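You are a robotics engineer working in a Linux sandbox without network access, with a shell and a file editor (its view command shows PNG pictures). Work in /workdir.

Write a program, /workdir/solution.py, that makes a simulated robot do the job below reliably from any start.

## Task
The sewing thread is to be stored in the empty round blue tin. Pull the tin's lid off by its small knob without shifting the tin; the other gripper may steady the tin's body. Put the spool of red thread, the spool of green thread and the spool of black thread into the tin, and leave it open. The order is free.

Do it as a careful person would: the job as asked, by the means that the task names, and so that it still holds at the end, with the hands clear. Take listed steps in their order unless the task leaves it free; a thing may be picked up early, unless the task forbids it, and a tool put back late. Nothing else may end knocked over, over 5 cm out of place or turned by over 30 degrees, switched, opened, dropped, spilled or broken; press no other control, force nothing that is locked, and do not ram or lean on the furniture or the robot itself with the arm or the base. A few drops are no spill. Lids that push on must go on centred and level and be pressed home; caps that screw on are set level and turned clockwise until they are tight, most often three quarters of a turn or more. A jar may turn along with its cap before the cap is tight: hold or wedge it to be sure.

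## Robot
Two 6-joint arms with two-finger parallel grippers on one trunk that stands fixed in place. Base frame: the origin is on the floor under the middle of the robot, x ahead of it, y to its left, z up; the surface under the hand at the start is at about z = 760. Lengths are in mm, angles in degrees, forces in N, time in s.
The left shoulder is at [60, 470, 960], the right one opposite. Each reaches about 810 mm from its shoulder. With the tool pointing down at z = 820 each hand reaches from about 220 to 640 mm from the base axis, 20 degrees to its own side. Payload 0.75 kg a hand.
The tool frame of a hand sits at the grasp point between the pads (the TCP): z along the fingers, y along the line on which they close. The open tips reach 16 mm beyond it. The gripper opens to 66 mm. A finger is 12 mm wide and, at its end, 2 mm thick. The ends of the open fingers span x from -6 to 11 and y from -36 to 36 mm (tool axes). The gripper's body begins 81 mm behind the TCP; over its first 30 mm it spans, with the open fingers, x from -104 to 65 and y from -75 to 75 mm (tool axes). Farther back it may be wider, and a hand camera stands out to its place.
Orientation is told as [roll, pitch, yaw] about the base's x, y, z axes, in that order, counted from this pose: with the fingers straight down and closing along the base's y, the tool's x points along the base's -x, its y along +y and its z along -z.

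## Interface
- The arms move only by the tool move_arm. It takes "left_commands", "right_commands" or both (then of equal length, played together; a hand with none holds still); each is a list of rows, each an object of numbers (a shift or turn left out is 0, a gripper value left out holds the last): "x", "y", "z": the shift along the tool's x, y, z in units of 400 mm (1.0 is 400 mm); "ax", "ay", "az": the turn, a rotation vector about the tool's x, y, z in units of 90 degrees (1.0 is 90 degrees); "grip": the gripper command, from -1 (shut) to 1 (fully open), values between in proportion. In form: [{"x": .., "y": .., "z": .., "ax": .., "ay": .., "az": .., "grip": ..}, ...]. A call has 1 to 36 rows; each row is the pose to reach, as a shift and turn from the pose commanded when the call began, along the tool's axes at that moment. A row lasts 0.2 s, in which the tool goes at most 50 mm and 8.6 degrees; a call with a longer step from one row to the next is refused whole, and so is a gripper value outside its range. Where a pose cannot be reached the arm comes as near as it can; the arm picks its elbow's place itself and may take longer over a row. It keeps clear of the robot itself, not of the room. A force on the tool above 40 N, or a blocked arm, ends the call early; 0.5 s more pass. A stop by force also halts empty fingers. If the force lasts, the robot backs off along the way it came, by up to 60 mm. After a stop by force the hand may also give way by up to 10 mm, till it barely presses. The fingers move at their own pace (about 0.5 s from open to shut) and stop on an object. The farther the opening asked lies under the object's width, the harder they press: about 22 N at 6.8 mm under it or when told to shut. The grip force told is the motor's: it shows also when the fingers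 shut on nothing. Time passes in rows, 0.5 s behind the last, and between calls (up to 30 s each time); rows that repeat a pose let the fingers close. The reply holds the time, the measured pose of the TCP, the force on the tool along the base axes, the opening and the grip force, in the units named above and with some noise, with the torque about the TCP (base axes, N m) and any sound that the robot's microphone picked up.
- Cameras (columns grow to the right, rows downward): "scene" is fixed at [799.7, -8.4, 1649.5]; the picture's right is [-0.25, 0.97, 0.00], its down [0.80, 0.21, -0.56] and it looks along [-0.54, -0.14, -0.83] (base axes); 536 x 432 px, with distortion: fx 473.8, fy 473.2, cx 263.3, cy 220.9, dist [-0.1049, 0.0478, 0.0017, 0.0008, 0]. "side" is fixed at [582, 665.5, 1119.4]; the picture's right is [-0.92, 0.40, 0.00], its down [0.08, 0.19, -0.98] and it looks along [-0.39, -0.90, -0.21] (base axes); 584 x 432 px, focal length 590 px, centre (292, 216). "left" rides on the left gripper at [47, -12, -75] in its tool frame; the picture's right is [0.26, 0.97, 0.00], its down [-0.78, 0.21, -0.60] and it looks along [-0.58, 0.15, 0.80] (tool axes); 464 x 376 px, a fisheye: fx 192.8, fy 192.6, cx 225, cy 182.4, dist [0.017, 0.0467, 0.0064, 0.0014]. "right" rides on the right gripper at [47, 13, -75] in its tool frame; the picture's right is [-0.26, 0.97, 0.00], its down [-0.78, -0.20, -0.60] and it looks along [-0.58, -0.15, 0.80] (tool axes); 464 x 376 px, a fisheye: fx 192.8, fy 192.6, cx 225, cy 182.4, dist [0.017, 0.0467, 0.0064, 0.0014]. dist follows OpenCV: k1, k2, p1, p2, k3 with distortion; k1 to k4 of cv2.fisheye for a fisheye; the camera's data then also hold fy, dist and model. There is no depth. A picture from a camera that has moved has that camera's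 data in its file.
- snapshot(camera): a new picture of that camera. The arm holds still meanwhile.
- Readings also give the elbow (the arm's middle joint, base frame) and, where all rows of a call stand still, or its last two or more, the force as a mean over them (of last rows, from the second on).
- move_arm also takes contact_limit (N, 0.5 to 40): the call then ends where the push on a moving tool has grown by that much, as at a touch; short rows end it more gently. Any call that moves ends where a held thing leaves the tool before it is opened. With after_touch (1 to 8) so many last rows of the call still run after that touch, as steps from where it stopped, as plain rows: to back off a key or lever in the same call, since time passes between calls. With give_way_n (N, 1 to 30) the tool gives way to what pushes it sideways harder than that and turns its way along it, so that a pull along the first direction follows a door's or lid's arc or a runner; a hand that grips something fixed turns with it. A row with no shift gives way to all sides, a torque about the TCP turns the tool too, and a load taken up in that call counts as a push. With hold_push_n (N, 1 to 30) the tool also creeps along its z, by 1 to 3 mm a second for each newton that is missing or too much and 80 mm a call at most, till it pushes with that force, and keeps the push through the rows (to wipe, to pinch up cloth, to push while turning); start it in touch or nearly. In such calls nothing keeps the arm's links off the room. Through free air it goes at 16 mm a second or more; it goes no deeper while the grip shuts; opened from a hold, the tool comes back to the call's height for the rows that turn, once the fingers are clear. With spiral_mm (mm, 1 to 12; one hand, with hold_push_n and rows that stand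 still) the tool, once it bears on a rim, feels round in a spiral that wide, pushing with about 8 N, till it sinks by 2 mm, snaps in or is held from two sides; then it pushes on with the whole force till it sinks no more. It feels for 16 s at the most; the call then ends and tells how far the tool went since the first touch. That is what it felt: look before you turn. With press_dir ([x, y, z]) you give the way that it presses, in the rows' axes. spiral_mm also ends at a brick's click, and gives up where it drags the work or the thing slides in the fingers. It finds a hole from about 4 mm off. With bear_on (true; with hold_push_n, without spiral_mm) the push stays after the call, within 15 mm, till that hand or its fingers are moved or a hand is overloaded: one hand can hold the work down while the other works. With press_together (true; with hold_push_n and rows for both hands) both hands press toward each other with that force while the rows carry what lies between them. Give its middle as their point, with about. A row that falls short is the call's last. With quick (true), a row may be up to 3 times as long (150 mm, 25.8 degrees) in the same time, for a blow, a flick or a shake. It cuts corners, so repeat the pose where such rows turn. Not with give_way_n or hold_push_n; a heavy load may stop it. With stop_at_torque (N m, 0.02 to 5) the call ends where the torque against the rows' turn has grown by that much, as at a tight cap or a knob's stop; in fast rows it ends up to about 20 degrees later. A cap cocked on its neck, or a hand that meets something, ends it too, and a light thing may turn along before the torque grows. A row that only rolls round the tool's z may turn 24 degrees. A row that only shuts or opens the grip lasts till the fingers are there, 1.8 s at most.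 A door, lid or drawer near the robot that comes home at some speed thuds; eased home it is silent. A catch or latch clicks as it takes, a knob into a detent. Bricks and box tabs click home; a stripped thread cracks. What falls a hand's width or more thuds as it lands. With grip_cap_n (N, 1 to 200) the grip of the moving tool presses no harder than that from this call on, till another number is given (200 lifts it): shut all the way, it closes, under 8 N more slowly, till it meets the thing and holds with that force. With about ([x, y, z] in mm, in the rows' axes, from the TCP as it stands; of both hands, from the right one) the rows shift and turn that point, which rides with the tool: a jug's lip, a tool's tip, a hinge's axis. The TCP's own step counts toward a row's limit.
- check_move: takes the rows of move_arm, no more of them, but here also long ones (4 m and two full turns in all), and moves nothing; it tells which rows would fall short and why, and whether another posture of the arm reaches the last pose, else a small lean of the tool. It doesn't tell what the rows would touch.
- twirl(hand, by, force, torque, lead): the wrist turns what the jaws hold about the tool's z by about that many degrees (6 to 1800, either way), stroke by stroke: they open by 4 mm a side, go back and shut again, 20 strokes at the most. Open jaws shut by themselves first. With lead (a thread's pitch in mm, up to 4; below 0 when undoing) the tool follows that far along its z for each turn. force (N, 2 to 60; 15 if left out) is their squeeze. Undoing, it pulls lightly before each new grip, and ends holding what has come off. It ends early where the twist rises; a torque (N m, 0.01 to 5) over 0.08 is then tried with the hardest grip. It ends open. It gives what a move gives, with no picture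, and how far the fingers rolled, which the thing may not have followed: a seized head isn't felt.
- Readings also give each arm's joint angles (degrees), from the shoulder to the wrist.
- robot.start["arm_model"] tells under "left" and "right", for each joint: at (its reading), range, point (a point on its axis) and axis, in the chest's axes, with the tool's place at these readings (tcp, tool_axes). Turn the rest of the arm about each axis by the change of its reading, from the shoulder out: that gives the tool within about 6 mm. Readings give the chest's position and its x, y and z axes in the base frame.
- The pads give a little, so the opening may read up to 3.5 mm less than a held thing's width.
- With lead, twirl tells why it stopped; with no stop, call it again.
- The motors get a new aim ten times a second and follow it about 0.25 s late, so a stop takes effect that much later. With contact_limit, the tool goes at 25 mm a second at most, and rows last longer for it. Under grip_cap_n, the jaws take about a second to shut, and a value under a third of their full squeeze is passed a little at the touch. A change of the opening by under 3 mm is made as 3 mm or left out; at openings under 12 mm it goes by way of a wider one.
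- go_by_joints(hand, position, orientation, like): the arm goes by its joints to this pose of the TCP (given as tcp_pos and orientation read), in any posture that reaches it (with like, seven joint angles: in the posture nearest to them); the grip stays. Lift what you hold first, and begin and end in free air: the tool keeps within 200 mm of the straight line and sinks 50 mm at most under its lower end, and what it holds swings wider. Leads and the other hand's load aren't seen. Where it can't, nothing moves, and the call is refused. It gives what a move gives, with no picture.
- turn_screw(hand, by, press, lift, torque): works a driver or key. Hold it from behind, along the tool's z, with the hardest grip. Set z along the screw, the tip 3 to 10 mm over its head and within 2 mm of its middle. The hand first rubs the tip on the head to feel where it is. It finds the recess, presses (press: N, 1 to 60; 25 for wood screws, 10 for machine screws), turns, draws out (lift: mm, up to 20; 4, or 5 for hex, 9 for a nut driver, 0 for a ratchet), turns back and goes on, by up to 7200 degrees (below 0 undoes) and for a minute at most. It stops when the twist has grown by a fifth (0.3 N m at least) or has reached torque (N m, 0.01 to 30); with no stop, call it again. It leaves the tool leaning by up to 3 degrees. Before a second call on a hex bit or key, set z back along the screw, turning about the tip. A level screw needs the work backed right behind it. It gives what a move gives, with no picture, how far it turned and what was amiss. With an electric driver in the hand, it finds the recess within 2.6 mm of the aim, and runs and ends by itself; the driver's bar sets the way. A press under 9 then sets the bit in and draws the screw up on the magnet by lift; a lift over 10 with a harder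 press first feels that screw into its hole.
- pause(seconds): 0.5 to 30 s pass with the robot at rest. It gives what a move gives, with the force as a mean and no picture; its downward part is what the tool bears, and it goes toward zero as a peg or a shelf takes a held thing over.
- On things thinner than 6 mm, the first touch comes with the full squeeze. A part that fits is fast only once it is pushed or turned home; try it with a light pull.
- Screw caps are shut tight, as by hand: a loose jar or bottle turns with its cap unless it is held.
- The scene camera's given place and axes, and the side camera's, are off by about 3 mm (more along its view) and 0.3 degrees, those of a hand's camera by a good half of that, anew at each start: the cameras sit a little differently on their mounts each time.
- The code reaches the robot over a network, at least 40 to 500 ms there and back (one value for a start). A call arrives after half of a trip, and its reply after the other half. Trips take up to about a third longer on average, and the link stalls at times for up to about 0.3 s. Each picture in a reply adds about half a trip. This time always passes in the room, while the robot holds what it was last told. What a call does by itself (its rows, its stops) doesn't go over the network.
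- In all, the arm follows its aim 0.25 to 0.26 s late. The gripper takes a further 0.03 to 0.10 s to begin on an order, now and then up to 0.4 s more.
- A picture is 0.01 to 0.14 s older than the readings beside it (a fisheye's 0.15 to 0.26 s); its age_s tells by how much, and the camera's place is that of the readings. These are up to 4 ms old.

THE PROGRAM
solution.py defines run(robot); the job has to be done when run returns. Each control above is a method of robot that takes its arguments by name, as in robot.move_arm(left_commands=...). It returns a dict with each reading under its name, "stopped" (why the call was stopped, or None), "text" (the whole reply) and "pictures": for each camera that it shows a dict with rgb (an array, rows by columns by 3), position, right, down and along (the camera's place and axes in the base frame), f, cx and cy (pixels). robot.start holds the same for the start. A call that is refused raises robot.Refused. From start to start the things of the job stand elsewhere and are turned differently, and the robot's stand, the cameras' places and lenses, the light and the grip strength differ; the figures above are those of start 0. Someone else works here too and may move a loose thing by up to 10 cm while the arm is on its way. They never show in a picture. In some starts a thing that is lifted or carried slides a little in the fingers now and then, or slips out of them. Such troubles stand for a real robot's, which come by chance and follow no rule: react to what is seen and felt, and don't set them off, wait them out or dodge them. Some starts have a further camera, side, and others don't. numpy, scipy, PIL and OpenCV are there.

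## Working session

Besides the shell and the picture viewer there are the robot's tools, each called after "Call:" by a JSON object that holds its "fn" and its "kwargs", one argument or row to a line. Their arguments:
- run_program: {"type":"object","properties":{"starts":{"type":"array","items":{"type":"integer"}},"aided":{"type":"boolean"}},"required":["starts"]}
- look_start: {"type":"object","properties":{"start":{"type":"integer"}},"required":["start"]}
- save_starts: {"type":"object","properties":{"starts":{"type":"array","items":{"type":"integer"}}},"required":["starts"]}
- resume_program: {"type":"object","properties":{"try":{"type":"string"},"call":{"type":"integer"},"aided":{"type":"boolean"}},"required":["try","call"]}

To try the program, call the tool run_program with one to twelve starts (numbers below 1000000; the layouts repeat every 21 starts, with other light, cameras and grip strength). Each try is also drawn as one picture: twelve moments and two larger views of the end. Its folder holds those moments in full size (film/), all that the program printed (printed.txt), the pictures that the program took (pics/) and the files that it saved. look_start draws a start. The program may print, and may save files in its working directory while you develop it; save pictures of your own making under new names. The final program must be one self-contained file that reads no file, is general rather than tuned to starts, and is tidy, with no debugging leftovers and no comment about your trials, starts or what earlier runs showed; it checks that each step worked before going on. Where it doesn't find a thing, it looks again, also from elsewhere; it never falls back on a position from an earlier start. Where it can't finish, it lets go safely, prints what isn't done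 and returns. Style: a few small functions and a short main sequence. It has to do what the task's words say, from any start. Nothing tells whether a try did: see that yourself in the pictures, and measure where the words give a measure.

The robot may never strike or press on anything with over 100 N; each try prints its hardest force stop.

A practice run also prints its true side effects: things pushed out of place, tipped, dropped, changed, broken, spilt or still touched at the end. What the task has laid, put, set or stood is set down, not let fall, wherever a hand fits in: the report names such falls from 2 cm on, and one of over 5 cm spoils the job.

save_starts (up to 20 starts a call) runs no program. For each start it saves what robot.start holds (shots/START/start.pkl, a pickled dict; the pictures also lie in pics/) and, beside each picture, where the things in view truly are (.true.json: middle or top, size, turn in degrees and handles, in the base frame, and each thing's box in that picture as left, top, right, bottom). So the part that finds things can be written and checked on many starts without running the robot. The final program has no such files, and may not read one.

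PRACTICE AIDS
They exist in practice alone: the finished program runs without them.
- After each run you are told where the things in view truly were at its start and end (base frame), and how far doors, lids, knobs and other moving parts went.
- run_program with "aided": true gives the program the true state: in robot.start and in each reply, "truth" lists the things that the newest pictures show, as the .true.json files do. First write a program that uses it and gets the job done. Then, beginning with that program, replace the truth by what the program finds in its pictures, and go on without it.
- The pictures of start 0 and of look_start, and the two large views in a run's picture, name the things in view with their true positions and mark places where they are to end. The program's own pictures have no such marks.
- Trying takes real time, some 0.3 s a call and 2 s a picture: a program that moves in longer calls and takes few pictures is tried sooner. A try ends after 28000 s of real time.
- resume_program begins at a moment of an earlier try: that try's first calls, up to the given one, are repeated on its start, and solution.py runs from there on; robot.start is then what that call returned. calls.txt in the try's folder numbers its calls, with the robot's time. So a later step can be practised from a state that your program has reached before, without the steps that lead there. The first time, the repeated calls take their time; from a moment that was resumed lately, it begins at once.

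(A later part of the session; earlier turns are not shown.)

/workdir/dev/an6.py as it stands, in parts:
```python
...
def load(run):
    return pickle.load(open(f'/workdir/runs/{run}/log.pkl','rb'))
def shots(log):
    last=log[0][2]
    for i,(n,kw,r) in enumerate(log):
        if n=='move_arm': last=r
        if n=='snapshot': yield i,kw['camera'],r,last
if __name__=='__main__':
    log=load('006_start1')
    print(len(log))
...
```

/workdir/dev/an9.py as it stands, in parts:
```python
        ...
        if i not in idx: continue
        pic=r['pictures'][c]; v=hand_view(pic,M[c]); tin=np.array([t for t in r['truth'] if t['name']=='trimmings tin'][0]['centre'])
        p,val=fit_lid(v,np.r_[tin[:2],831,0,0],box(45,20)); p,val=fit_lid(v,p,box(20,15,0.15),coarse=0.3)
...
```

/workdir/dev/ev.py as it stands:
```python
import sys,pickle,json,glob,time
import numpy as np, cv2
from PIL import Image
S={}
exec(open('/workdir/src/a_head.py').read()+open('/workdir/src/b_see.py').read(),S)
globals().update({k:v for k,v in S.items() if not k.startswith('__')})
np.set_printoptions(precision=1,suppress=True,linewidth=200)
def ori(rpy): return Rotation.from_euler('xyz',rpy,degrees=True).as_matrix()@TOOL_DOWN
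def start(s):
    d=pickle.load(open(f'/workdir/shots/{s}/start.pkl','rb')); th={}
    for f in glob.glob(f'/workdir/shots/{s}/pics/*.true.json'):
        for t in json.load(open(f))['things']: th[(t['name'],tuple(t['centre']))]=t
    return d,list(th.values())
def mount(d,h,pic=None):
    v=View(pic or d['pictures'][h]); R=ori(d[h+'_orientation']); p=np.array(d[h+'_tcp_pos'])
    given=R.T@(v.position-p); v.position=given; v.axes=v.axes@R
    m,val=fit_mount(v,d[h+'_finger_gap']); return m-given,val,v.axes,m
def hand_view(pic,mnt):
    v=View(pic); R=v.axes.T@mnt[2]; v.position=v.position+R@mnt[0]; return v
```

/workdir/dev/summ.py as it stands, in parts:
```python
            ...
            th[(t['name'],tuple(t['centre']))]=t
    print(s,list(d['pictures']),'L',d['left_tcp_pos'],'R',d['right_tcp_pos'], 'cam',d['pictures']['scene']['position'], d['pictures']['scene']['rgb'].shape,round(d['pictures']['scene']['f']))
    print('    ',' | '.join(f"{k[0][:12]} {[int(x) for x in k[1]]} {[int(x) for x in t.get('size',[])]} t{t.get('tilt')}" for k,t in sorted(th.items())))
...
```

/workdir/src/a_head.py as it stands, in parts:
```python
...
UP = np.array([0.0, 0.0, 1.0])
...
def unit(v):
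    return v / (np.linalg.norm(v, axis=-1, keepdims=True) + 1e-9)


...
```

View /workdir/dev/t.png

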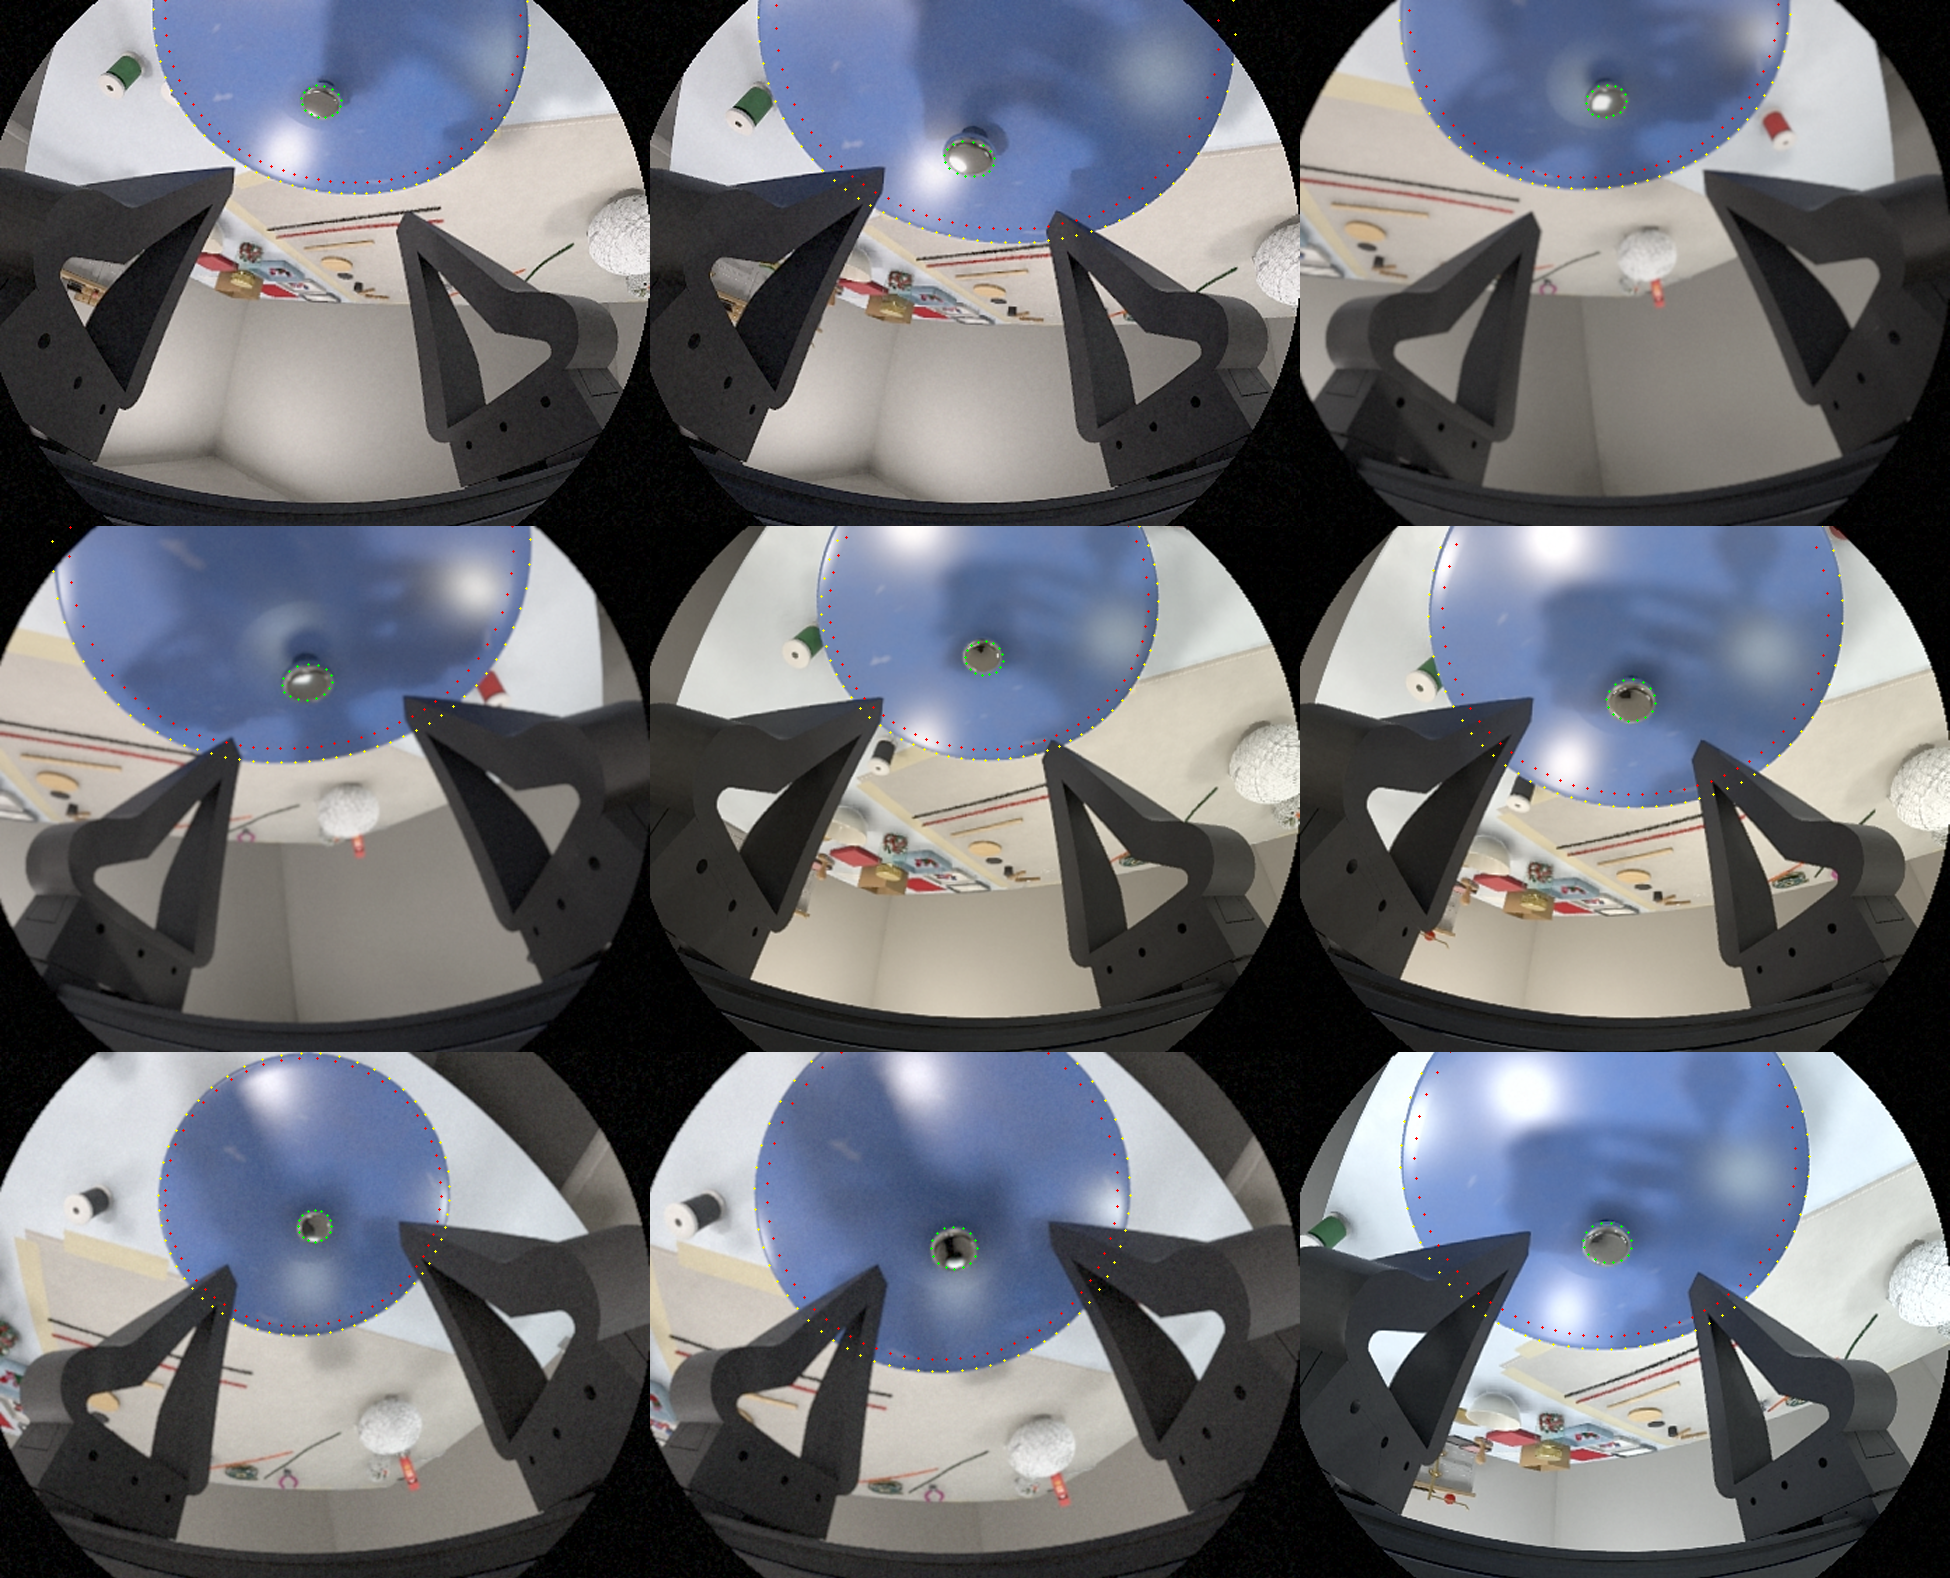

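```bash
cd /workdir/dev && cat > an10.py <<'E'
from an6 import *
log=load('006_start1')
for i in range(6,20):
    n,kw,r=log[i]
    if n=='move_arm':
        rows=kw['left_commands']; print(i,len(rows),{k:round(v*(400 if len(k)==1 else 90),1) for k,v in rows[-1].items()},r['left_tcp_pos'],r['left_orientation'],r['left_ft_force'],r['left_elbow'],r['left_joint angles'],[t['centre'] for t in r.get('truth',[]) if t['name'] in('trimmings tin','lid')]); print('   ',r['text'][:300].replace('\n',' | ') if i in (10,11,12) else '')
E
python3 an10.py; cat ../runs/006_start1/printed.txt | tail -5
```

```text
6 10 {'x': -40.0, 'y': -390.0, 'z': 70.0, 'ax': 5.7, 'ay': -14.3, 'az': 43.4} [498.1, 52.1, 931.2] [-0.3, -14.9, -43.2] [-21.2, 20.6, -5.7] [244.1, 295.1, 1129.9] [43.6, 45.1, 0.0, 46.0, 0.3, 74.1, 0.2] [[500.0, 50.0, 802.0], [500.0, 50.0, 848.0], [815.0, -320.0, 844.0]]
    
8 1 {'x': 10.4, 'y': 0.0, 'z': 38.6, 'ax': 0.0, 'ay': 3.0, 'az': 0.0} [499.8, 49.7, 891.5] [-0.3, -11.9, -43.7] [-23.0, 21.5, -3.4] [254.1, 285.0, 1108.0] [43.6, 49.9, 0.0, 44.1, 0.4, 74.2, -0.2] [[500.0, 50.0, 802.0], [500.0, 50.0, 848.0], [815.0, -320.0, 844.0]]
    
10 6 {'x': -2.1, 'y': 0.0, 'z': -9.8, 'ax': -11.1, 'ay': -12.6, 'az': -33.3} [499.6, 51.4, 879.1] [1.0, -23.0, -9.0] [21.3, -22.8, -1.4] [229.1, 279.1, 1130.2] [48.5, 45.1, 0.0, 57.7, -17.4, 61.0, 46.0] [[501.0, 49.0, 802.0], [501.0, 49.0, 848.0], [815.0, -320.0, 844.0]]
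    time: 11.5 | left_tcp_pos: [499.6, 51.4, 879.1] | left_orientation: [1.0, -23.0, -9.0] | left_ft_force: [21.3, -22.8, -1.4] | left_wrist_torque: [0.2, 0.33, 0.11] | left_finger_gap: 66.0 | left_finger_force: 0.0 | left_joint angles: [48.5, 45.1, 0.0, 57.7, -17.4, 61.0, 46.0] | left_elbow: [229.1, 279.1, 1130.2] | rig
11 1 {'x': -9.4, 'y': -1.3, 'z': -18.7, 'ax': 0.0, 'ay': 0.0, 'az': 0.0} [499.5, 52.6, 893.8] [1.6, -22.9, -9.1] [-0.1, 1.8, -8.5] [227.0, 281.1, 1133.1] [48.6, 44.4, 0.0, 56.2, -17.5, 63.5, 45.4] [[501.0, 49.0, 802.0], [501.0, 49.0, 848.0], [815.0, -320.0, 844.0]]
    time: 12.3 | left_tcp_pos: [499.5, 52.6, 893.8] | left_orientation: [1.6, -22.9, -9.1] | left_ft_force: [-0.1, 1.8, -8.5] | left_wrist_torque: [-0.18, -0.23, -0.09] | left_finger_gap: 66.0 | left_finger_force: 0.0 | left_joint angles: [48.6, 44.4, 0.0, 56.2, -17.5, 63.5, 45.4] | left_elbow: [227.0, 281.1, 1133.1] | r
12 1 {'x': -3.4, 'y': -2.5, 'z': -5.2, 'ax': 0.0, 'ay': 0.0, 'az': 0.0} [500.1, 49.5, 905.7] [1.3, -23.2, -9.0] [-4.4, 4.9, -8.4] [225.9, 279.9, 1133.1] [48.8, 44.3, 0.0, 54.2, -17.2, 65.2, 45.0] [[501.0, 49.0, 802.0], [501.0, 49.0, 848.0], [815.0, -320.0, 844.0]]
    time: 13.1 | left_tcp_pos: [500.1, 49.5, 905.7] | left_orientation: [1.3, -23.2, -9.0] | left_ft_force: [-4.4, 4.9, -8.4] | left_wrist_torque: [-0.17, -0.23, -0.07] | left_finger_gap: 66.0 | left_finger_force: 0.0 | left_joint angles: [48.8, 44.3, 0.0, 54.2, -17.2, 65.2, 45.0] | left_elbow: [225.9, 279.9, 1133.1] | r
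14 1 {'x': 0.1, 'y': 3.8, 'z': -3.3, 'ax': 0.0, 'ay': 0.0, 'az': 0.0} [499.3, 50.0, 909.4] [1.2, -23.3, -9.1] [21.5, -25.0, -0.1] [225.2, 282.0, 1136.1] [48.8, 43.7, 0.0, 54.4, -17.2, 65.3, 44.9] [[501.0, 49.0, 802.0], [501.0, 49.0, 848.0], [815.0, -320.0, 844.0]]
    
15 1 {'x': -9.3, 'y': 0.1, 'z': -18.4, 'ax': 0.0, 'ay': 0.0, 'az': 0.0} [499.5, 49.8, 926.2] [1.5, -23.0, -9.3] [-2.7, 1.9, -8.5] [225.2, 282.0, 1136.1] [48.7, 43.6, 0.0, 51.4, -16.7, 68.6, 43.5] [[501.0, 49.0, 802.0], [501.0, 49.0, 848.0], [815.0, -320.0, 844.0]]
    
16 6 {'x': 150.3, 'y': 97.0, 'z': -25.3, 'ax': 13.6, 'ay': 4.8, 'az': 32.9} [369.1, 165.7, 902.0] [-0.1, -18.7, -44.2] [10.4, -12.7, -1.8] [139.9, 391.2, 1245.0] [44.6, 10.2, 0.0, 110.5, -0.1, 40.6, 0.4] [[501.0, 49.0, 802.0], [501.0, 49.0, 848.0], [815.0, -320.0, 844.0]]
    
17 1 {'x': -1.8, 'y': 2.3, 'z': -7.8, 'ax': 0.0, 'ay': 0.0, 'az': 0.0} [368.7, 170.2, 907.4] [-0.2, -18.6, -44.2] [4.7, -6.7, -6.5] [136.9, 396.0, 1247.1] [44.1, 9.2, 0.0, 110.8, 0.4, 41.4, -0.4] [[501.0, 49.0, 802.0], [501.0, 49.0, 848.0], [815.0, -320.0, 844.0]]
    
19 2 {'x': 15.5, 'y': -2.3, 'z': 45.4, 'ax': 0.0, 'ay': 0.0, 'az': 0.0} [372.2, 166.0, 878.7] [-0.3, -20.7, -43.9] [3.9, -1.8, 6.6] [147.1, 385.0, 1241.2] [44.1, 12.2, 0.0, 113.5, 0.4, 33.6, -0.2] [[501.0, 49.0, 802.0], [501.0, 49.0, 848.0], [815.0, -320.0, 844.0]]
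    
```

```bash
cd /workdir/dev && cat > an11.py <<'E'
from an6 import *
rows=[]
for s in (1,4,8,14,16,18):
    log=load(f'006_start{s}'); aim={c:(np.array(log[0][2][c+'_tcp_pos']),ori(log[0][2][c+'_orientation'])) for c in('left','right')}
    for i,(n,kw,r) in enumerate(log):
        if n!='move_arm': continue
        c=list(kw)[0].split('_')[0]; w=kw[c+'_commands'][-1]; p,R=aim[c]
        sh=R@np.array([w[k] for k in 'xyz'])*400; rv=np.array([w[k] for k in('ax','ay','az')])*90
        aim[c]=p,R=p+sh,R@Rotation.from_rotvec(rv,degrees=True).as_matrix()
        q=np.array(r[c+'_tcp_pos']); Rq=ori(r[c+'_orientation'])
        S0=np.array([60,470 if c=='left' else -470,960]); wr=q-200*Rq[:,2]-S0; rad=unit(wr*[1,1,0]); tan=np.cross(UP,rad); B=np.array([rad,tan,UP])
        rows.append((s,i,np.linalg.norm(wr),np.linalg.norm(r[c+'_ft_force']),*(B@sh),np.linalg.norm(rv),*(B@(q-p)),np.degrees(Rotation.from_matrix(R.T@Rq).magnitude())))
A=np.array(rows)
for lo,hi in((0,450),(450,520),(520,560),(560,580),(580,588),(588,594),(594,610)):
    m=(A[:,2]>=lo)&(A[:,2]<hi); 
    if m.any(): print(lo,hi,m.sum(),'F max',A[m,3].max().round(1),'lag min',A[m,8:11].min(0),'max',A[m,8:11].max(0),'ang',A[m,11].max().round(1))
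print(A[(A[:,0]==8)][:,1:])
E
python3 an11.py
```

```text
0 450 56 F max 17.6 lag min [ -4.1  -5.6 -14. ] max [ 4.7  6.  11.5] ang 2.2
450 520 47 F max 21.9 lag min [ -5.2  -3.6 -20.7] max [ 3.9  4.  10.9] ang 2.3
520 560 38 F max 31.2 lag min [ -4.2  -3.4 -27.1] max [ 4.2  2.8 12. ] ang 2.6
560 580 24 F max 33.0 lag min [ -3.2  -5.4 -27.7] max [ 2.4  3.5 11.2] ang 2.6
580 588 18 F max 32.6 lag min [ -3.2  -1.5 -22.7] max [ 1.4  2.6 11.8] ang 2.5
588 594 5 F max 35.0 lag min [ -2.    0.1 -10.3] max [0.2 2.7 6.6] ang 1.3
594 610 33 F max 38.6 lag min [ -2.8  -2.4 -27.2] max [0.5 3.  8.9] ang 2.5
[[   1.   507.9   19.2  151.2  341.5  -29.9    0.8   -3.4   -1.3   -0.4    0.6]
 [   3.   508.3   16.7  219.8 -343.7  -82.5    0.6   -4.3    2.3   -0.4    0.8]
 [   6.   586.3   29.5  332.9 -290.5  -70.    54.3   -1.4    1.     2.5    0.6]
 [   8.   589.2   34.4   -0.    -0.   -40.     3.     0.2    0.7    3.2    0.2]
 [  10.   596.    34.8   -0.    -0.    10.    35.5    0.5    1.2    2.3    0.4]
 [  12.   598.    13.5   -3.5    0.    30.     0.    -1.4    1.5  -19.2    1.7]
 [  13.   604.5   21.9    1.4   -1.5   19.2    0.     0.1    1.6    3.2    0.4]
 [  14.   599.1   37.7   -1.4   -0.2  -22.4    0.    -0.4    0.9  -22.6    2.2]
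 [  15.   604.4   22.6    0.5    0.7   25.8    0.     0.4    0.7    2.     0.2]
 [  16.   599.1   35.1   -0.8    0.2  -24.6    0.     0.3   -0.4  -20.4    1.9]
 [  17.   481.5   18.8 -127.   166.4  -18.    26.1    2.2   -2.2  -12.7    1.1]
 [  18.   480.4    7.6   -2.2    2.2   12.7    0.    -1.6   -1.8  -16.     1.7]
 [  20.   470.7    5.5    2.2   -2.2  -52.7    0.     2.     0.5    8.     0.8]
 [  21.   467.9    7.5   -2.    -0.5   -8.     0.     2.8    0.5    8.2    0.8]
 [  23.   464.6    7.5    2.     0.5  -27.     0.     2.4    0.1    8.8    0.8]
 [  24.   462.1    6.4   -2.4   -0.1   -8.8    0.     3.5    0.1    8.2    0.8]
 [  26.   479.2    8.9    2.4    0.1   93.8    0.    -4.6   -0.8  -17.3    1.9]
 [  27.   489.7    8.5    4.6    0.8   17.3    0.    -3.8   -1.7  -17.5    2. ]
 [  28.   507.9   11.7  -28.9  230.2   62.7   35.5   -1.7   -3.2   -9.5    1.4]
 [  29.   585.4   30.   332.7  290.7  -70.    54.3   -1.8   -0.8    1.9    0.6]
 [  31.   588.2   33.6   -0.     0.   -40.     3.    -0.8    0.1    2.9    0.4]
 [  33.   595.4   34.7   -0.    -0.    10.    35.5   -0.3    2.2    2.3    0.2]
 [  35.   598.3    3.5   -3.6    0.    30.     0.    -0.5    3.   -15.2    1.4]
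 [  36.   602.2   24.     0.6   -3.    15.2    0.     0.2    2.4   -4.2    0.6]
 [  37.   599.9   22.2   -0.7    0.6  -11.     0.     0.2    1.1   -8.7    1. ]
 [  38.   518.7   21.9 -170.6 -111.   -24.2   56.8    1.8    4.   -14.4    1.4]
 [  39.   518.3    9.6   -1.7   -4.    14.4    0.    -3.     3.1  -18.3    2.1]
 [  41.   508.9    6.9    1.7    4.   -54.4    0.     1.9    0.4    7.8    0.8]
 [  42.   505.2    7.3   -1.9   -0.4   -7.8    0.     1.9    1.2    7.1    0.8]
 [  44.   501.9    6.8    1.9    0.4  -27.2    0.     1.8    0.6    7.6    0.7]
 [  46.   519.2    9.2   -0.    -0.    85.     0.    -2.7    1.6  -18.9    2.1]
 [  47.   527.7    8.6    2.7   -1.6   18.9    0.    -2.5    2.8  -18.8    2.2]
 [  48.   583.7   28.3   66.3   18.5  -28.9    1.9   -0.9   -0.8    2.5    0.5]
 [  50.   577.1    7.1    0.     0.   -40.     0.     1.9    0.     8.3    0.5]
 [  51.   574.1    9.2   -1.9   -0.    -8.3    0.     2.4   -0.     5.6    0.5]
 [  53.   586.9   18.7    1.9    0.    58.3    0.    -0.4    0.1  -10.     1.2]
 [  54.   511.8   14.6  -25.9 -301.    80.    36.1    2.9    2.9  -17.     2.2]]
```

```bash
cd /workdir/dev && cat > kin.py <<'E'
from an6 import *
class Kin:
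    def __init__(s,st,c):
        m=st['arm_model'][c]; s.at=np.array(m['at'],float); s.pt=np.array(m['point'],float); s.ax=np.array(m['axis'],float); s.tcp=np.array(m['tcp'],float); s.R=np.array(m['tool_axes'],float).T; s.o=np.array(st['chest position'])
    def fk(s,q):
        R=np.eye(3); t=np.zeros(3); P=[];A=[]
        for p,a,d in zip(s.pt,s.ax,q-s.at):
            P.append(R@p+t+s.o); A.append(R@a)
            r=Rotation.from_rotvec(a*d,degrees=True).as_matrix(); t=t+R@(p-r@p); R=R@r
        p=R@s.tcp+t+s.o; A=np.array(A); J=np.c_[np.cross(A,p-np.array(P)),A].T*np.pi/180
        return p,R@s.R,J
    def ik(s,p,R,q):
        q=np.array(q,float); free=[0,1,3,4,5,6]
        for _ in range(30):
            pp,RR,J=s.fk(q); e=np.r_[p-pp,Rotation.from_matrix(R@RR.T).as_rotvec()]
            d=np.linalg.solve(J[:,free],e); q[free]+=np.clip(d,-10,10)
        return q
if __name__=='__main__':
    log=load('006_start8'); st=log[0][2]
    for k,v in st['arm_model']['left'].items(): print(k,v)
    for s in (8,1,14):
      log=load(f'006_start{s}'); st=log[0][2]
      K={c:Kin(st,c) for c in('left','right')}
      aim={c:(np.array(st[c+'_tcp_pos']),ori(st[c+'_orientation'])) for c in K}; prev={c:np.array(st[c+'_joint angles']) for c in K}
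      for i,(n,kw,r) in enumerate(log):
        if n!='move_arm': continue
        c=list(kw)[0].split('_')[0]; w=kw[c+'_commands'][-1]; p,R=aim[c]
        sh=R@np.array([w[k] for k in 'xyz'])*400; rv=np.array([w[k] for k in('ax','ay','az')])*90
        aim[c]=p,R=p+sh,R@Rotation.from_rotvec(rv,degrees=True).as_matrix()
        q=np.array(r[c+'_joint angles']); pf,Rf,_=K[c].fk(q); qm=K[c].ik(np.array(r[c+'_tcp_pos']),ori(r[c+'_orientation']),q); qc=K[c].ik(p,R,q)
        f=[0,1,3,4,5,6]
        if s==8 or i<28: print(i,c[0],'fk err',pf-r[c+'_tcp_pos'],'q',q[f],'moved',(q-prev[c])[f],'q-qc',(qm-qc)[f]); prev[c]=q
E
python3 kin.py
```

```text
at [52.52, 19.88, 0.0, 68.59, 0.01, 92.33, 52.52]
range [[-175.0, 175.0], [-104.0, 70.0], [0.0, 0.0], [2.0, 178.0], [-175.0, 175.0], [-105.0, 126.0], [-175.0, 175.0]]
point [[60.0, 470.0, -48.0], [60.0, 470.0, 0.0], [60.0, 470.0, 0.0], [156.2, 344.6, 261.9], [277.8, 185.9, 267.2], [338.7, 106.6, 269.8], [337.8, 107.8, 165.1]]
axis [[0.0, 0.0, -1.0], [0.7935, 0.6085, 0.0], [0.0, 0.0, 0.0], [0.7935, 0.6085, 0.0], [-0.6083, 0.7933, -0.0266], [0.7935, 0.6085, -0.0002], [0.0087, -0.0111, 0.9999]]
slides [False, False, False, False, False, False, False]
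tcp [337.0, 108.8, 70.1]
tool_axes [[-1.0, -0.0009, 0.0079], [-0.0008, 0.9999, 0.0111], [-0.0079, 0.0111, -0.9999]]
1 l fk err [-0.4  0.2 -0. ] q [ 3.7 17.9 77.4  0.6 84.8  3.5] moved [-48.8  -2.    8.8   0.6  -7.5 -49. ] q-qc [-0.1 -0.6  1.1  0.6 -0.3 -0.3]
3 r fk err [ 0.1 -0.2  0. ] q [ 3.8 18.1 77.1  0.6 85.3  3.6] moved [-56.1   6.4   6.6   0.5 -13.1 -56.1] q-qc [ 0.  -0.5  0.9  0.6  0.1 -0.1]
6 l fk err [-0.1  0.   0.1] q [43.7 50.5 40.3  0.1 56.4  0.4] moved [ 40.   32.6 -37.1  -0.5 -28.4  -3.1] q-qc [-0.1 -0.3  0.1  0.1  0.4  0.4]
8 l fk err [-0.2  0.1 -0.7] q [43.7 55.1 38.1  0.2 57.  -0.2] moved [ 0.   4.6 -2.2  0.1  0.6 -0.6] q-qc [-0.1  0.1 -0.8  0.3  0.8 -0.3]
10 l fk err [-0.1 -0.4  0.6] q [ 50.2  58.5  31.7 -25.3  63.5  47.5] moved [  6.5   3.4  -6.4 -25.5   6.5  47.7] q-qc [-0.2  0.1 -0.7  0.6  0.4 -0.5]
12 l fk err [-0.3 -0.3  0.3] q [ 50.3  58.6  29.5 -25.   67.2  46.1] moved [ 0.1  0.1 -2.2  0.3  3.7 -1.4] q-qc [-0.1  1.8 -0.3  0.   0.2  0. ]
13 l fk err [0.3 0.2 0.3] q [ 50.4  60.6  18.1 -24.1  74.2  42.9] moved [  0.1   2.  -11.4   0.9   7.   -3.2] q-qc [-0.1  0.9 -2.4  0.1  1.3 -0.4]
14 l fk err [ 0.3  0.2 -0.1] q [ 50.4  59.9  28.1 -24.8  67.8  45.8] moved [ 0.  -0.7 10.  -0.7 -6.4  2.9] q-qc [-0.1  3.1 -2.5  0.5  1.4 -0.7]
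15 l fk err [ 0.2  0.3 -0.7] q [ 50.4  60.   19.  -24.   74.   42.8] moved [ 0.   0.1 -9.1  0.8  6.2 -3. ] q-qc [-0.1  1.  -2.3  0.2  1.2 -0.5]
16 l fk err [ 0.2  0.5 -0.7] q [ 50.4  59.7  28.  -24.7  67.9  45.7] moved [ 0.  -0.3  9.  -0.7 -6.1  2.9] q-qc [-0.   3.  -2.6  0.5  1.4 -0.7]
17 l fk err [ 0.   0.6 -0. ] q [29.6 26.6 86.   0.4 48.4  0. ] moved [-20.8 -33.1  58.   25.1 -19.5 -45.7] q-qc [ 0.1  1.8 -0.6  0.4 -0.2  0.1]
18 l fk err [-0.6 -0.2 -0.4] q [29.3 25.2 86.3  0.8 50.2 -0.5] moved [-0.3 -1.4  0.3  0.4  1.8 -0.5] q-qc [ 0.   1.6  0.2  0.7 -0.3 -0.2]
20 l fk err [ 0.3 -0.2  0.1] q [29.3 27.4 89.1  0.7 42.8 -0.5] moved [ 0.   2.2  2.8 -0.1 -7.4  0. ] q-qc [-0.2 -0.7 -0.4  0.7  0.4 -0.6]
21 l fk err [-0.3 -0.3  0. ] q [29.4 27.8 90.1  0.7 41.4 -0.5] moved [ 0.1  0.4  1.   0.  -1.4  0. ] q-qc [-0.2 -0.6 -0.6  0.8  0.5 -0.6]
23 l fk err [-0.  -0.2 -0.1] q [29.4 30.6 91.   0.6 37.7 -0.4] moved [ 0.   2.8  0.9 -0.1 -3.7  0.1] q-qc [-0.1 -0.8 -0.4  0.5  0.5 -0.3]
24 l fk err [-0.3  0.1 -0.8] q [29.4 31.4 91.8  0.6 36.2 -0.4] moved [ 0.   0.8  0.8  0.  -1.5  0. ] q-qc [-0.1 -0.6 -0.6  0.6  0.5 -0.3]
26 l fk err [-0.1  0.2 -0. ] q [29.4 25.4 86.7  0.7 49.7 -0.5] moved [ 0.  -6.  -5.1  0.1 13.5 -0.1] q-qc [-0.1  1.3  1.   0.7 -0.5 -0.5]
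27 l fk err [0.  0.1 0.3] q [29.4 25.3 83.3  0.7 53.3 -0.6] moved [ 0.  -0.1 -3.4  0.   3.6 -0.1] q-qc [-0.   1.4  0.8  0.6 -0.3 -0.3]
28 l fk err [-0.3  0.3 -0.3] q [ 3.8 19.1 77.4  0.9 84.5  3.3] moved [-25.6  -6.2  -5.9   0.2  31.2   3.9] q-qc [ 0.   0.5  1.   0.9 -0.6 -0.6]
29 r fk err [-0.5  0.3 -0.3] q [43.7 50.3 40.9  0.3 56.   0.2] moved [ 39.9  32.2 -36.2  -0.3 -29.3  -3.4] q-qc [-0.2 -0.6  0.8  0.4 -0.   0.3]
31 r fk err [-0.  -0.3 -0.4] q [43.7 54.7 38.9  0.3 56.6  0. ] moved [ 0.   4.4 -2.   0.   0.6 -0.2] q-qc [-0.1 -0.3 -0.1  0.3  0.4 -0. ]
33 r fk err [ 0.  -0.2 -0.2] q [ 37.4  58.2  32.5  25.8  63.2 -47.7] moved [ -6.3   3.5  -6.4  25.5   6.6 -47.7] q-qc [ 0.2 -0.2 -0.1 -0.2  0.1  0.5]
35 r fk err [-0.6  0.1 -0.1] q [ 37.4  58.4  29.4  25.4  67.2 -46. ] moved [ 0.   0.2 -3.1 -0.4  4.   1.7] q-qc [ 0.1  1.7 -0.8  0.4  0.4  0. ]
36 r fk err [ 0.   0.  -0.1] q [ 37.   59.   23.5  24.9  71.2 -44.4] moved [-0.4  0.6 -5.9 -0.5  4.   1.6] q-qc [ 0.1  0.8 -0.8  0.4  0.4  0.1]
37 r fk err [-0.2  0.1 -0.5] q [ 37.   58.6  27.1  25.1  68.9 -45.5] moved [ 0.  -0.4  3.6  0.2 -2.3 -1.1] q-qc [ 0.   1.7 -1.8  0.   1.   0.5]
38 r fk err [-0.6 -0.1 -0.6] q [34.3 32.9 73.5  0.8 74.8 -0.6] moved [ -2.7 -25.7  46.4 -24.3   5.9  44.9] q-qc [ 0.1  1.9 -0.4  0.8 -0.5 -0.5]
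39 r fk err [-0.2 -0.1 -0.2] q [33.7 31.6 73.6  0.8 76.8 -0.6] moved [-0.6 -1.3  0.1  0.   2.   0. ] q-qc [ 0.   1.7  0.7  0.8 -0.5 -0.1]
41 r fk err [-0.4 -0.1 -0.6] q [34.  33.  76.9  0.5 69.7 -0.3] moved [ 0.3  1.4  3.3 -0.3 -7.1  0.3] q-qc [-0.2 -0.6 -0.5  0.5  0.5 -0.3]
42 r fk err [-0.1 -0.2 -0.2] q [34.  33.2 78.2  0.5 68.1 -0.3] moved [ 0.   0.2  1.3  0.  -1.6  0. ] q-qc [-0.1 -0.6 -0.4  0.5  0.4 -0.2]
44 r fk err [ 0.  -0.1 -0.3] q [34.  35.7 79.3  0.5 64.5 -0.3] moved [ 0.   2.5  1.1  0.  -3.6  0. ] q-qc [-0.1 -0.7 -0.3  0.4  0.4 -0.2]
46 r fk err [-0.  -0.1  0.3] q [34.1 32.3 73.3  0.5 76.4 -0.2] moved [ 0.1 -3.4 -6.   0.  11.9  0.1] q-qc [-0.   1.9  0.5  0.5 -0.4 -0.2]
47 r fk err [-0.3  0.3  0.2] q [34.1 32.  70.1  0.5 80.  -0.3] moved [ 0.  -0.3 -3.2  0.   3.6 -0.1] q-qc [ 0.1  1.8  0.6  0.5 -0.3 -0. ]
48 r fk err [-0.   0.2  0.1] q [35.8 48.3 42.2  0.5 89.6 -0.2] moved [  1.7  16.3 -27.9   0.    9.6   0.1] q-qc [-0.3 -0.2 -0.   0.5  0.4 -0.2]
50 r fk err [0.2 0.2 0. ] q [35.9 49.5 46.5  0.4 83.7 -0.1] moved [ 0.1  1.2  4.3 -0.1 -5.9  0.1] q-qc [-0.1 -0.1 -1.5  0.4  1.2 -0. ]
51 r fk err [-0.1  0.   0.6] q [35.9 49.5 48.5  0.4 81.8 -0.1] moved [ 0.   0.   2.   0.  -1.9  0. ] q-qc [-0.1  0.3 -1.6  0.4  1.1 -0.1]
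53 r fk err [-0.2 -0.2 -0.1] q [35.9 49.8 39.9  0.4 91.5 -0.1] moved [ 0.   0.3 -8.6  0.   9.7  0. ] q-qc [-0.1  1.3 -0.5  0.4  0.3 -0.1]
54 r fk err [-0.5  0.5 -0.2] q [ 3.8 20.9 76.1  1.  85.   3.6] moved [-32.1 -28.9  36.2   0.6  -6.5   3.7] q-qc [-0.   2.4 -0.3  0.9 -0.1 -0.2]
1 l fk err [-0.3 -0.3 -0.5] q [ 4.3  8.5 91.1  0.8 81.1  4. ] moved [-55.3  -0.5  19.    0.8 -18.5 -55.6] q-qc [ 0.  -0.4  0.8  0.8  0.2 -0.2]
3 r fk err [-0.1  0.1  0.5] q [ 4.5  8.2 90.9  0.6 81.3  4.1] moved [-45.5   2.1  12.1   0.5 -14.5 -45.7] q-qc [ 0.1 -0.6  0.6  0.6  0.4 -0.1]
6 l fk err [-0.3 -0.7 -0.4] q [43.6 45.1 46.   0.3 74.1  0.2] moved [ 39.3  36.6 -45.1  -0.5  -7.   -3.8] q-qc [-0.1 -0.8  1.3  0.2 -0.4  0.3]
8 l fk err [-0.5 -0.2 -0.2] q [43.6 49.9 44.1  0.4 74.2 -0.2] moved [ 0.   4.8 -1.9  0.1  0.1 -0.4] q-qc [-0.1  0.1 -0.5  0.3  0.5 -0.2]
10 l fk err [0.2 0.2 0.1] q [ 48.5  45.1  57.7 -17.4  61.   46. ] moved [  4.9  -4.8  13.6 -17.8 -13.2  46.2] q-qc [-0.3  2.3 -0.8  0.8  0.5 -0.6]
11 l fk err [ 0.  -0.  -0.2] q [ 48.6  44.4  56.2 -17.5  63.5  45.4] moved [ 0.1 -0.7 -1.5 -0.1  2.5 -0.6] q-qc [-0.3  2.3  0.5  0.2 -0.2 -0. ]
12 l fk err [-0.5 -0.5 -0.5] q [ 48.8  44.3  54.2 -17.2  65.2  45. ] moved [ 0.2 -0.1 -2.   0.3  1.7 -0.4] q-qc [-0.2  1.7  0.5  0.3 -0.1 -0.1]
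14 l fk err [-0.  -0.5  0.8] q [ 48.8  43.7  54.4 -17.2  65.3  44.9] moved [ 0.  -0.6  0.2  0.   0.1 -0.1] q-qc [-0.   2.2 -0.6  0.3  0.3 -0.1]
15 l fk err [0.6 0.  0.2] q [ 48.7  43.6  51.4 -16.7  68.6  43.5] moved [-0.1 -0.1 -3.   0.5  3.3 -1.4] q-qc [ 0.   2.5 -0.3  0.3  0.3 -0.1]
16 l fk err [-0.1 -0.4  0.4] q [ 44.6  10.2 110.5  -0.1  40.6   0.4] moved [ -4.1 -33.4  59.1  16.6 -28.  -43.1] q-qc [ 0.3  1.5 -0.7 -0.   0.5  0.3]
17 l fk err [-0.3 -0.6 -0. ] q [ 44.1   9.2 110.8   0.4  41.4  -0.4] moved [-0.5 -1.   0.3  0.5  0.8 -0.8] q-qc [ 0.1  1.3  0.1  0.2 -0.   0. ]
19 l fk err [ 0.3 -0.2  0.1] q [ 44.1  12.2 113.5   0.4  33.6  -0.2] moved [ 0.   3.   2.7  0.  -7.8  0.2] q-qc [-0.1 -0.8 -0.7  0.4  0.8 -0.2]
20 l fk err [-0.4 -0.3 -0.3] q [ 44.3  12.9 114.8   0.4  31.7  -0.1] moved [ 0.2  0.7  1.3  0.  -1.9  0.1] q-qc [ 0.  -0.7 -0.6  0.3  0.6  0. ]
22 l fk err [-0.2 -0.1  0.2] q [ 44.3  16.5 115.5   0.4  27.4  -0.1] moved [ 0.   3.6  0.7  0.  -4.3  0. ] q-qc [ 0.  -0.8 -0.5  0.5  0.6 -0.2]
23 l fk err [-0.4 -0.  -0.6] q [ 44.3  17.3 116.5   0.4  25.7  -0.2] moved [ 0.   0.8  1.   0.  -1.7 -0.1] q-qc [ 0.2 -0.7 -0.6  0.5  0.7 -0.1]
25 l fk err [-0.1 -0.1 -0.2] q [ 44.2   9.2 110.9   0.3  41.8  -0.2] moved [-0.1 -8.1 -5.6 -0.1 16.1  0. ] q-qc [-0.   1.3  0.6  0.3 -0.1 -0.1]
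26 l fk err [-0.  -0.1  0.4] q [ 4.3  8.3 91.4  1.  80.4  3.5] moved [-39.9  -0.9 -19.5   0.7  38.6   3.7] q-qc [ 0.  -0.5  1.1  1.  -0.5 -0.8]
27 r fk err [ 0.  -0.6 -0.6] q [49.6 50.9 40.   0.  56.6  0.3] moved [ 45.1  42.7 -50.9  -0.6 -24.7  -3.8] q-qc [-0.1 -0.8  1.3  0.  -0.1  0.3]
1 l fk err [ 0.3 -0.  -0.1] q [  4.6   0.7 102.1   0.8  78.4   4.2] moved [-51.9 -43.1  74.1   0.6 -30.7 -52.2] q-qc [-0.3  1.   0.1  0.8  0.  -0.7]
3 r fk err [ 0.2 -0.1 -0.3] q [  5.2   0.8 101.5  -0.1  78.7   5.1] moved [-20.   -2.6  10.2   0.   -7.3 -20. ] q-qc [ 0.3  1.1 -0.5 -0.1  0.3  0.3]
6 l fk err [-0.  -0.1 -0.2] q [55.5 51.  40.  -0.2 52.8  0.2] moved [ 50.9  50.3 -62.1  -1.  -25.6  -4. ] q-qc [-0.1 -1.2  1.2 -0.3 -0.3  0.3]
7 l fk err [-0.  -0.3 -0.7] q [55.7 52.2 39.  -0.2 52.9  0.2] moved [ 0.2  1.2 -1.   0.   0.1  0. ] q-qc [-0.1 -0.9  0.7 -0.1  0.3  0.1]
9 l fk err [ 0.1 -0.1 -0.6] q [55.7 52.7 43.6 -0.1 47.1  0.1] moved [ 0.   0.5  4.6  0.1 -5.8 -0.1] q-qc [ 0.1 -0.6 -0.7 -0.1  0.7  0.1]
10 l fk err [ 0.1  0.1 -0.5] q [55.7 52.7 46.  -0.1 44.6  0.1] moved [ 0.   0.   2.4  0.  -2.5  0. ] q-qc [ 0.1 -0.7 -0.4 -0.1  0.4  0.1]
12 l fk err [ 0.5  0.2 -0.3] q [ 61.9  58.5  31.3 -25.2  63.4  47.1] moved [  6.2   5.8 -14.7 -25.1  18.8  47. ] q-qc [-0.1 -1.3  1.5  0.3 -0.8 -0.1]
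13 l fk err [-0.3 -0.2 -0.5] q [ 62.   59.   31.  -25.6  63.5  47.5] moved [ 0.1  0.5 -0.3 -0.4  0.1  0.4] q-qc [-0.1 -1.2  0.9  0.1 -0.2 -0.2]
15 l fk err [ 0.5  0.5 -0.1] q [ 61.9  58.8  30.5 -25.2  66.4  46.1] moved [-0.1 -0.2 -0.5  0.4  2.9 -1.4] q-qc [-0.1  1.9  0.7 -0.2 -0.6  0.2]
16 l fk err [ 0.1 -0.2  0.4] q [ 62.2  60.3  17.  -24.   75.   42.1] moved [  0.3   1.5 -13.5   1.2   8.6  -4. ] q-qc [-0.1 -4.5  8.2 -0.6 -3.8  1.7]
17 l fk err [ 0.5 -0.   0.4] q [ 62.2  59.6  29.4 -24.9  66.8  46. ] moved [ 0.  -0.7 12.4 -0.9 -8.2  3.9] q-qc [ 0.   2.2 -0.4  0.2  0.4 -0.3]
18 l fk err [-0.2 -0.  -0.7] q [ 62.2  60.4  17.3 -23.9  74.6  42.1] moved [  0.    0.8 -12.1   1.    7.8  -3.9] q-qc [ 0.2 -2.2  3.5 -0.4 -1.8  0.7]
19 l fk err [-0.2 -0.2 -0.3] q [ 62.1  59.3  30.1 -24.8  66.4  45.8] moved [-0.1 -1.1 12.8 -0.9 -8.2  3.7] q-qc [ 0.2  2.5 -0.9  0.3  0.6 -0.5]
20 l fk err [-0.2 -0.4  0. ] q [45.  38.3 66.  -0.1 57.   0.3] moved [-17.1 -21.   35.9  24.7  -9.4 -45.5] q-qc [ 0.2  1.9 -0.7 -0.1  0.   0.3]
21 l fk err [-0.2  0.3  0.2] q [44.8 37.1 65.9  0.2 59.1  0. ] moved [-0.2 -1.2 -0.1  0.3  2.1 -0.3] q-qc [0.2 1.8 0.2 0.1 0.1 0.2]
23 l fk err [-0.  -0.  -0.3] q [44.9 38.  69.7  0.2 51.6 -0.1] moved [ 0.1  0.9  3.8  0.  -7.5 -0.1] q-qc [ 0.1 -0.9 -0.6  0.2  0.7 -0. ]
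24 l fk err [ 0.1  0.2 -0.2] q [44.8 38.5 71.4  0.2 49.4 -0.1] moved [-0.1  0.5  1.7  0.  -2.2  0. ] q-qc [ 0.2 -0.9 -0.4  0.1  0.5  0.2]
26 l fk err [ 0.5 -0.   0. ] q [44.7 37.4 66.5  0.2 58.1  0. ] moved [-0.1 -1.1 -4.9  0.   8.7  0.1] q-qc [-0.1  1.5  0.8  0.2 -0.3  0. ]
27 l fk err [ 0.2 -0.1  0.5] q [44.7 37.3 62.3  0.2 62.2  0. ] moved [ 0.  -0.1 -4.2  0.   4.1  0. ] q-qc [-0.1  1.3  0.7  0.2 -0.2  0. ]
```

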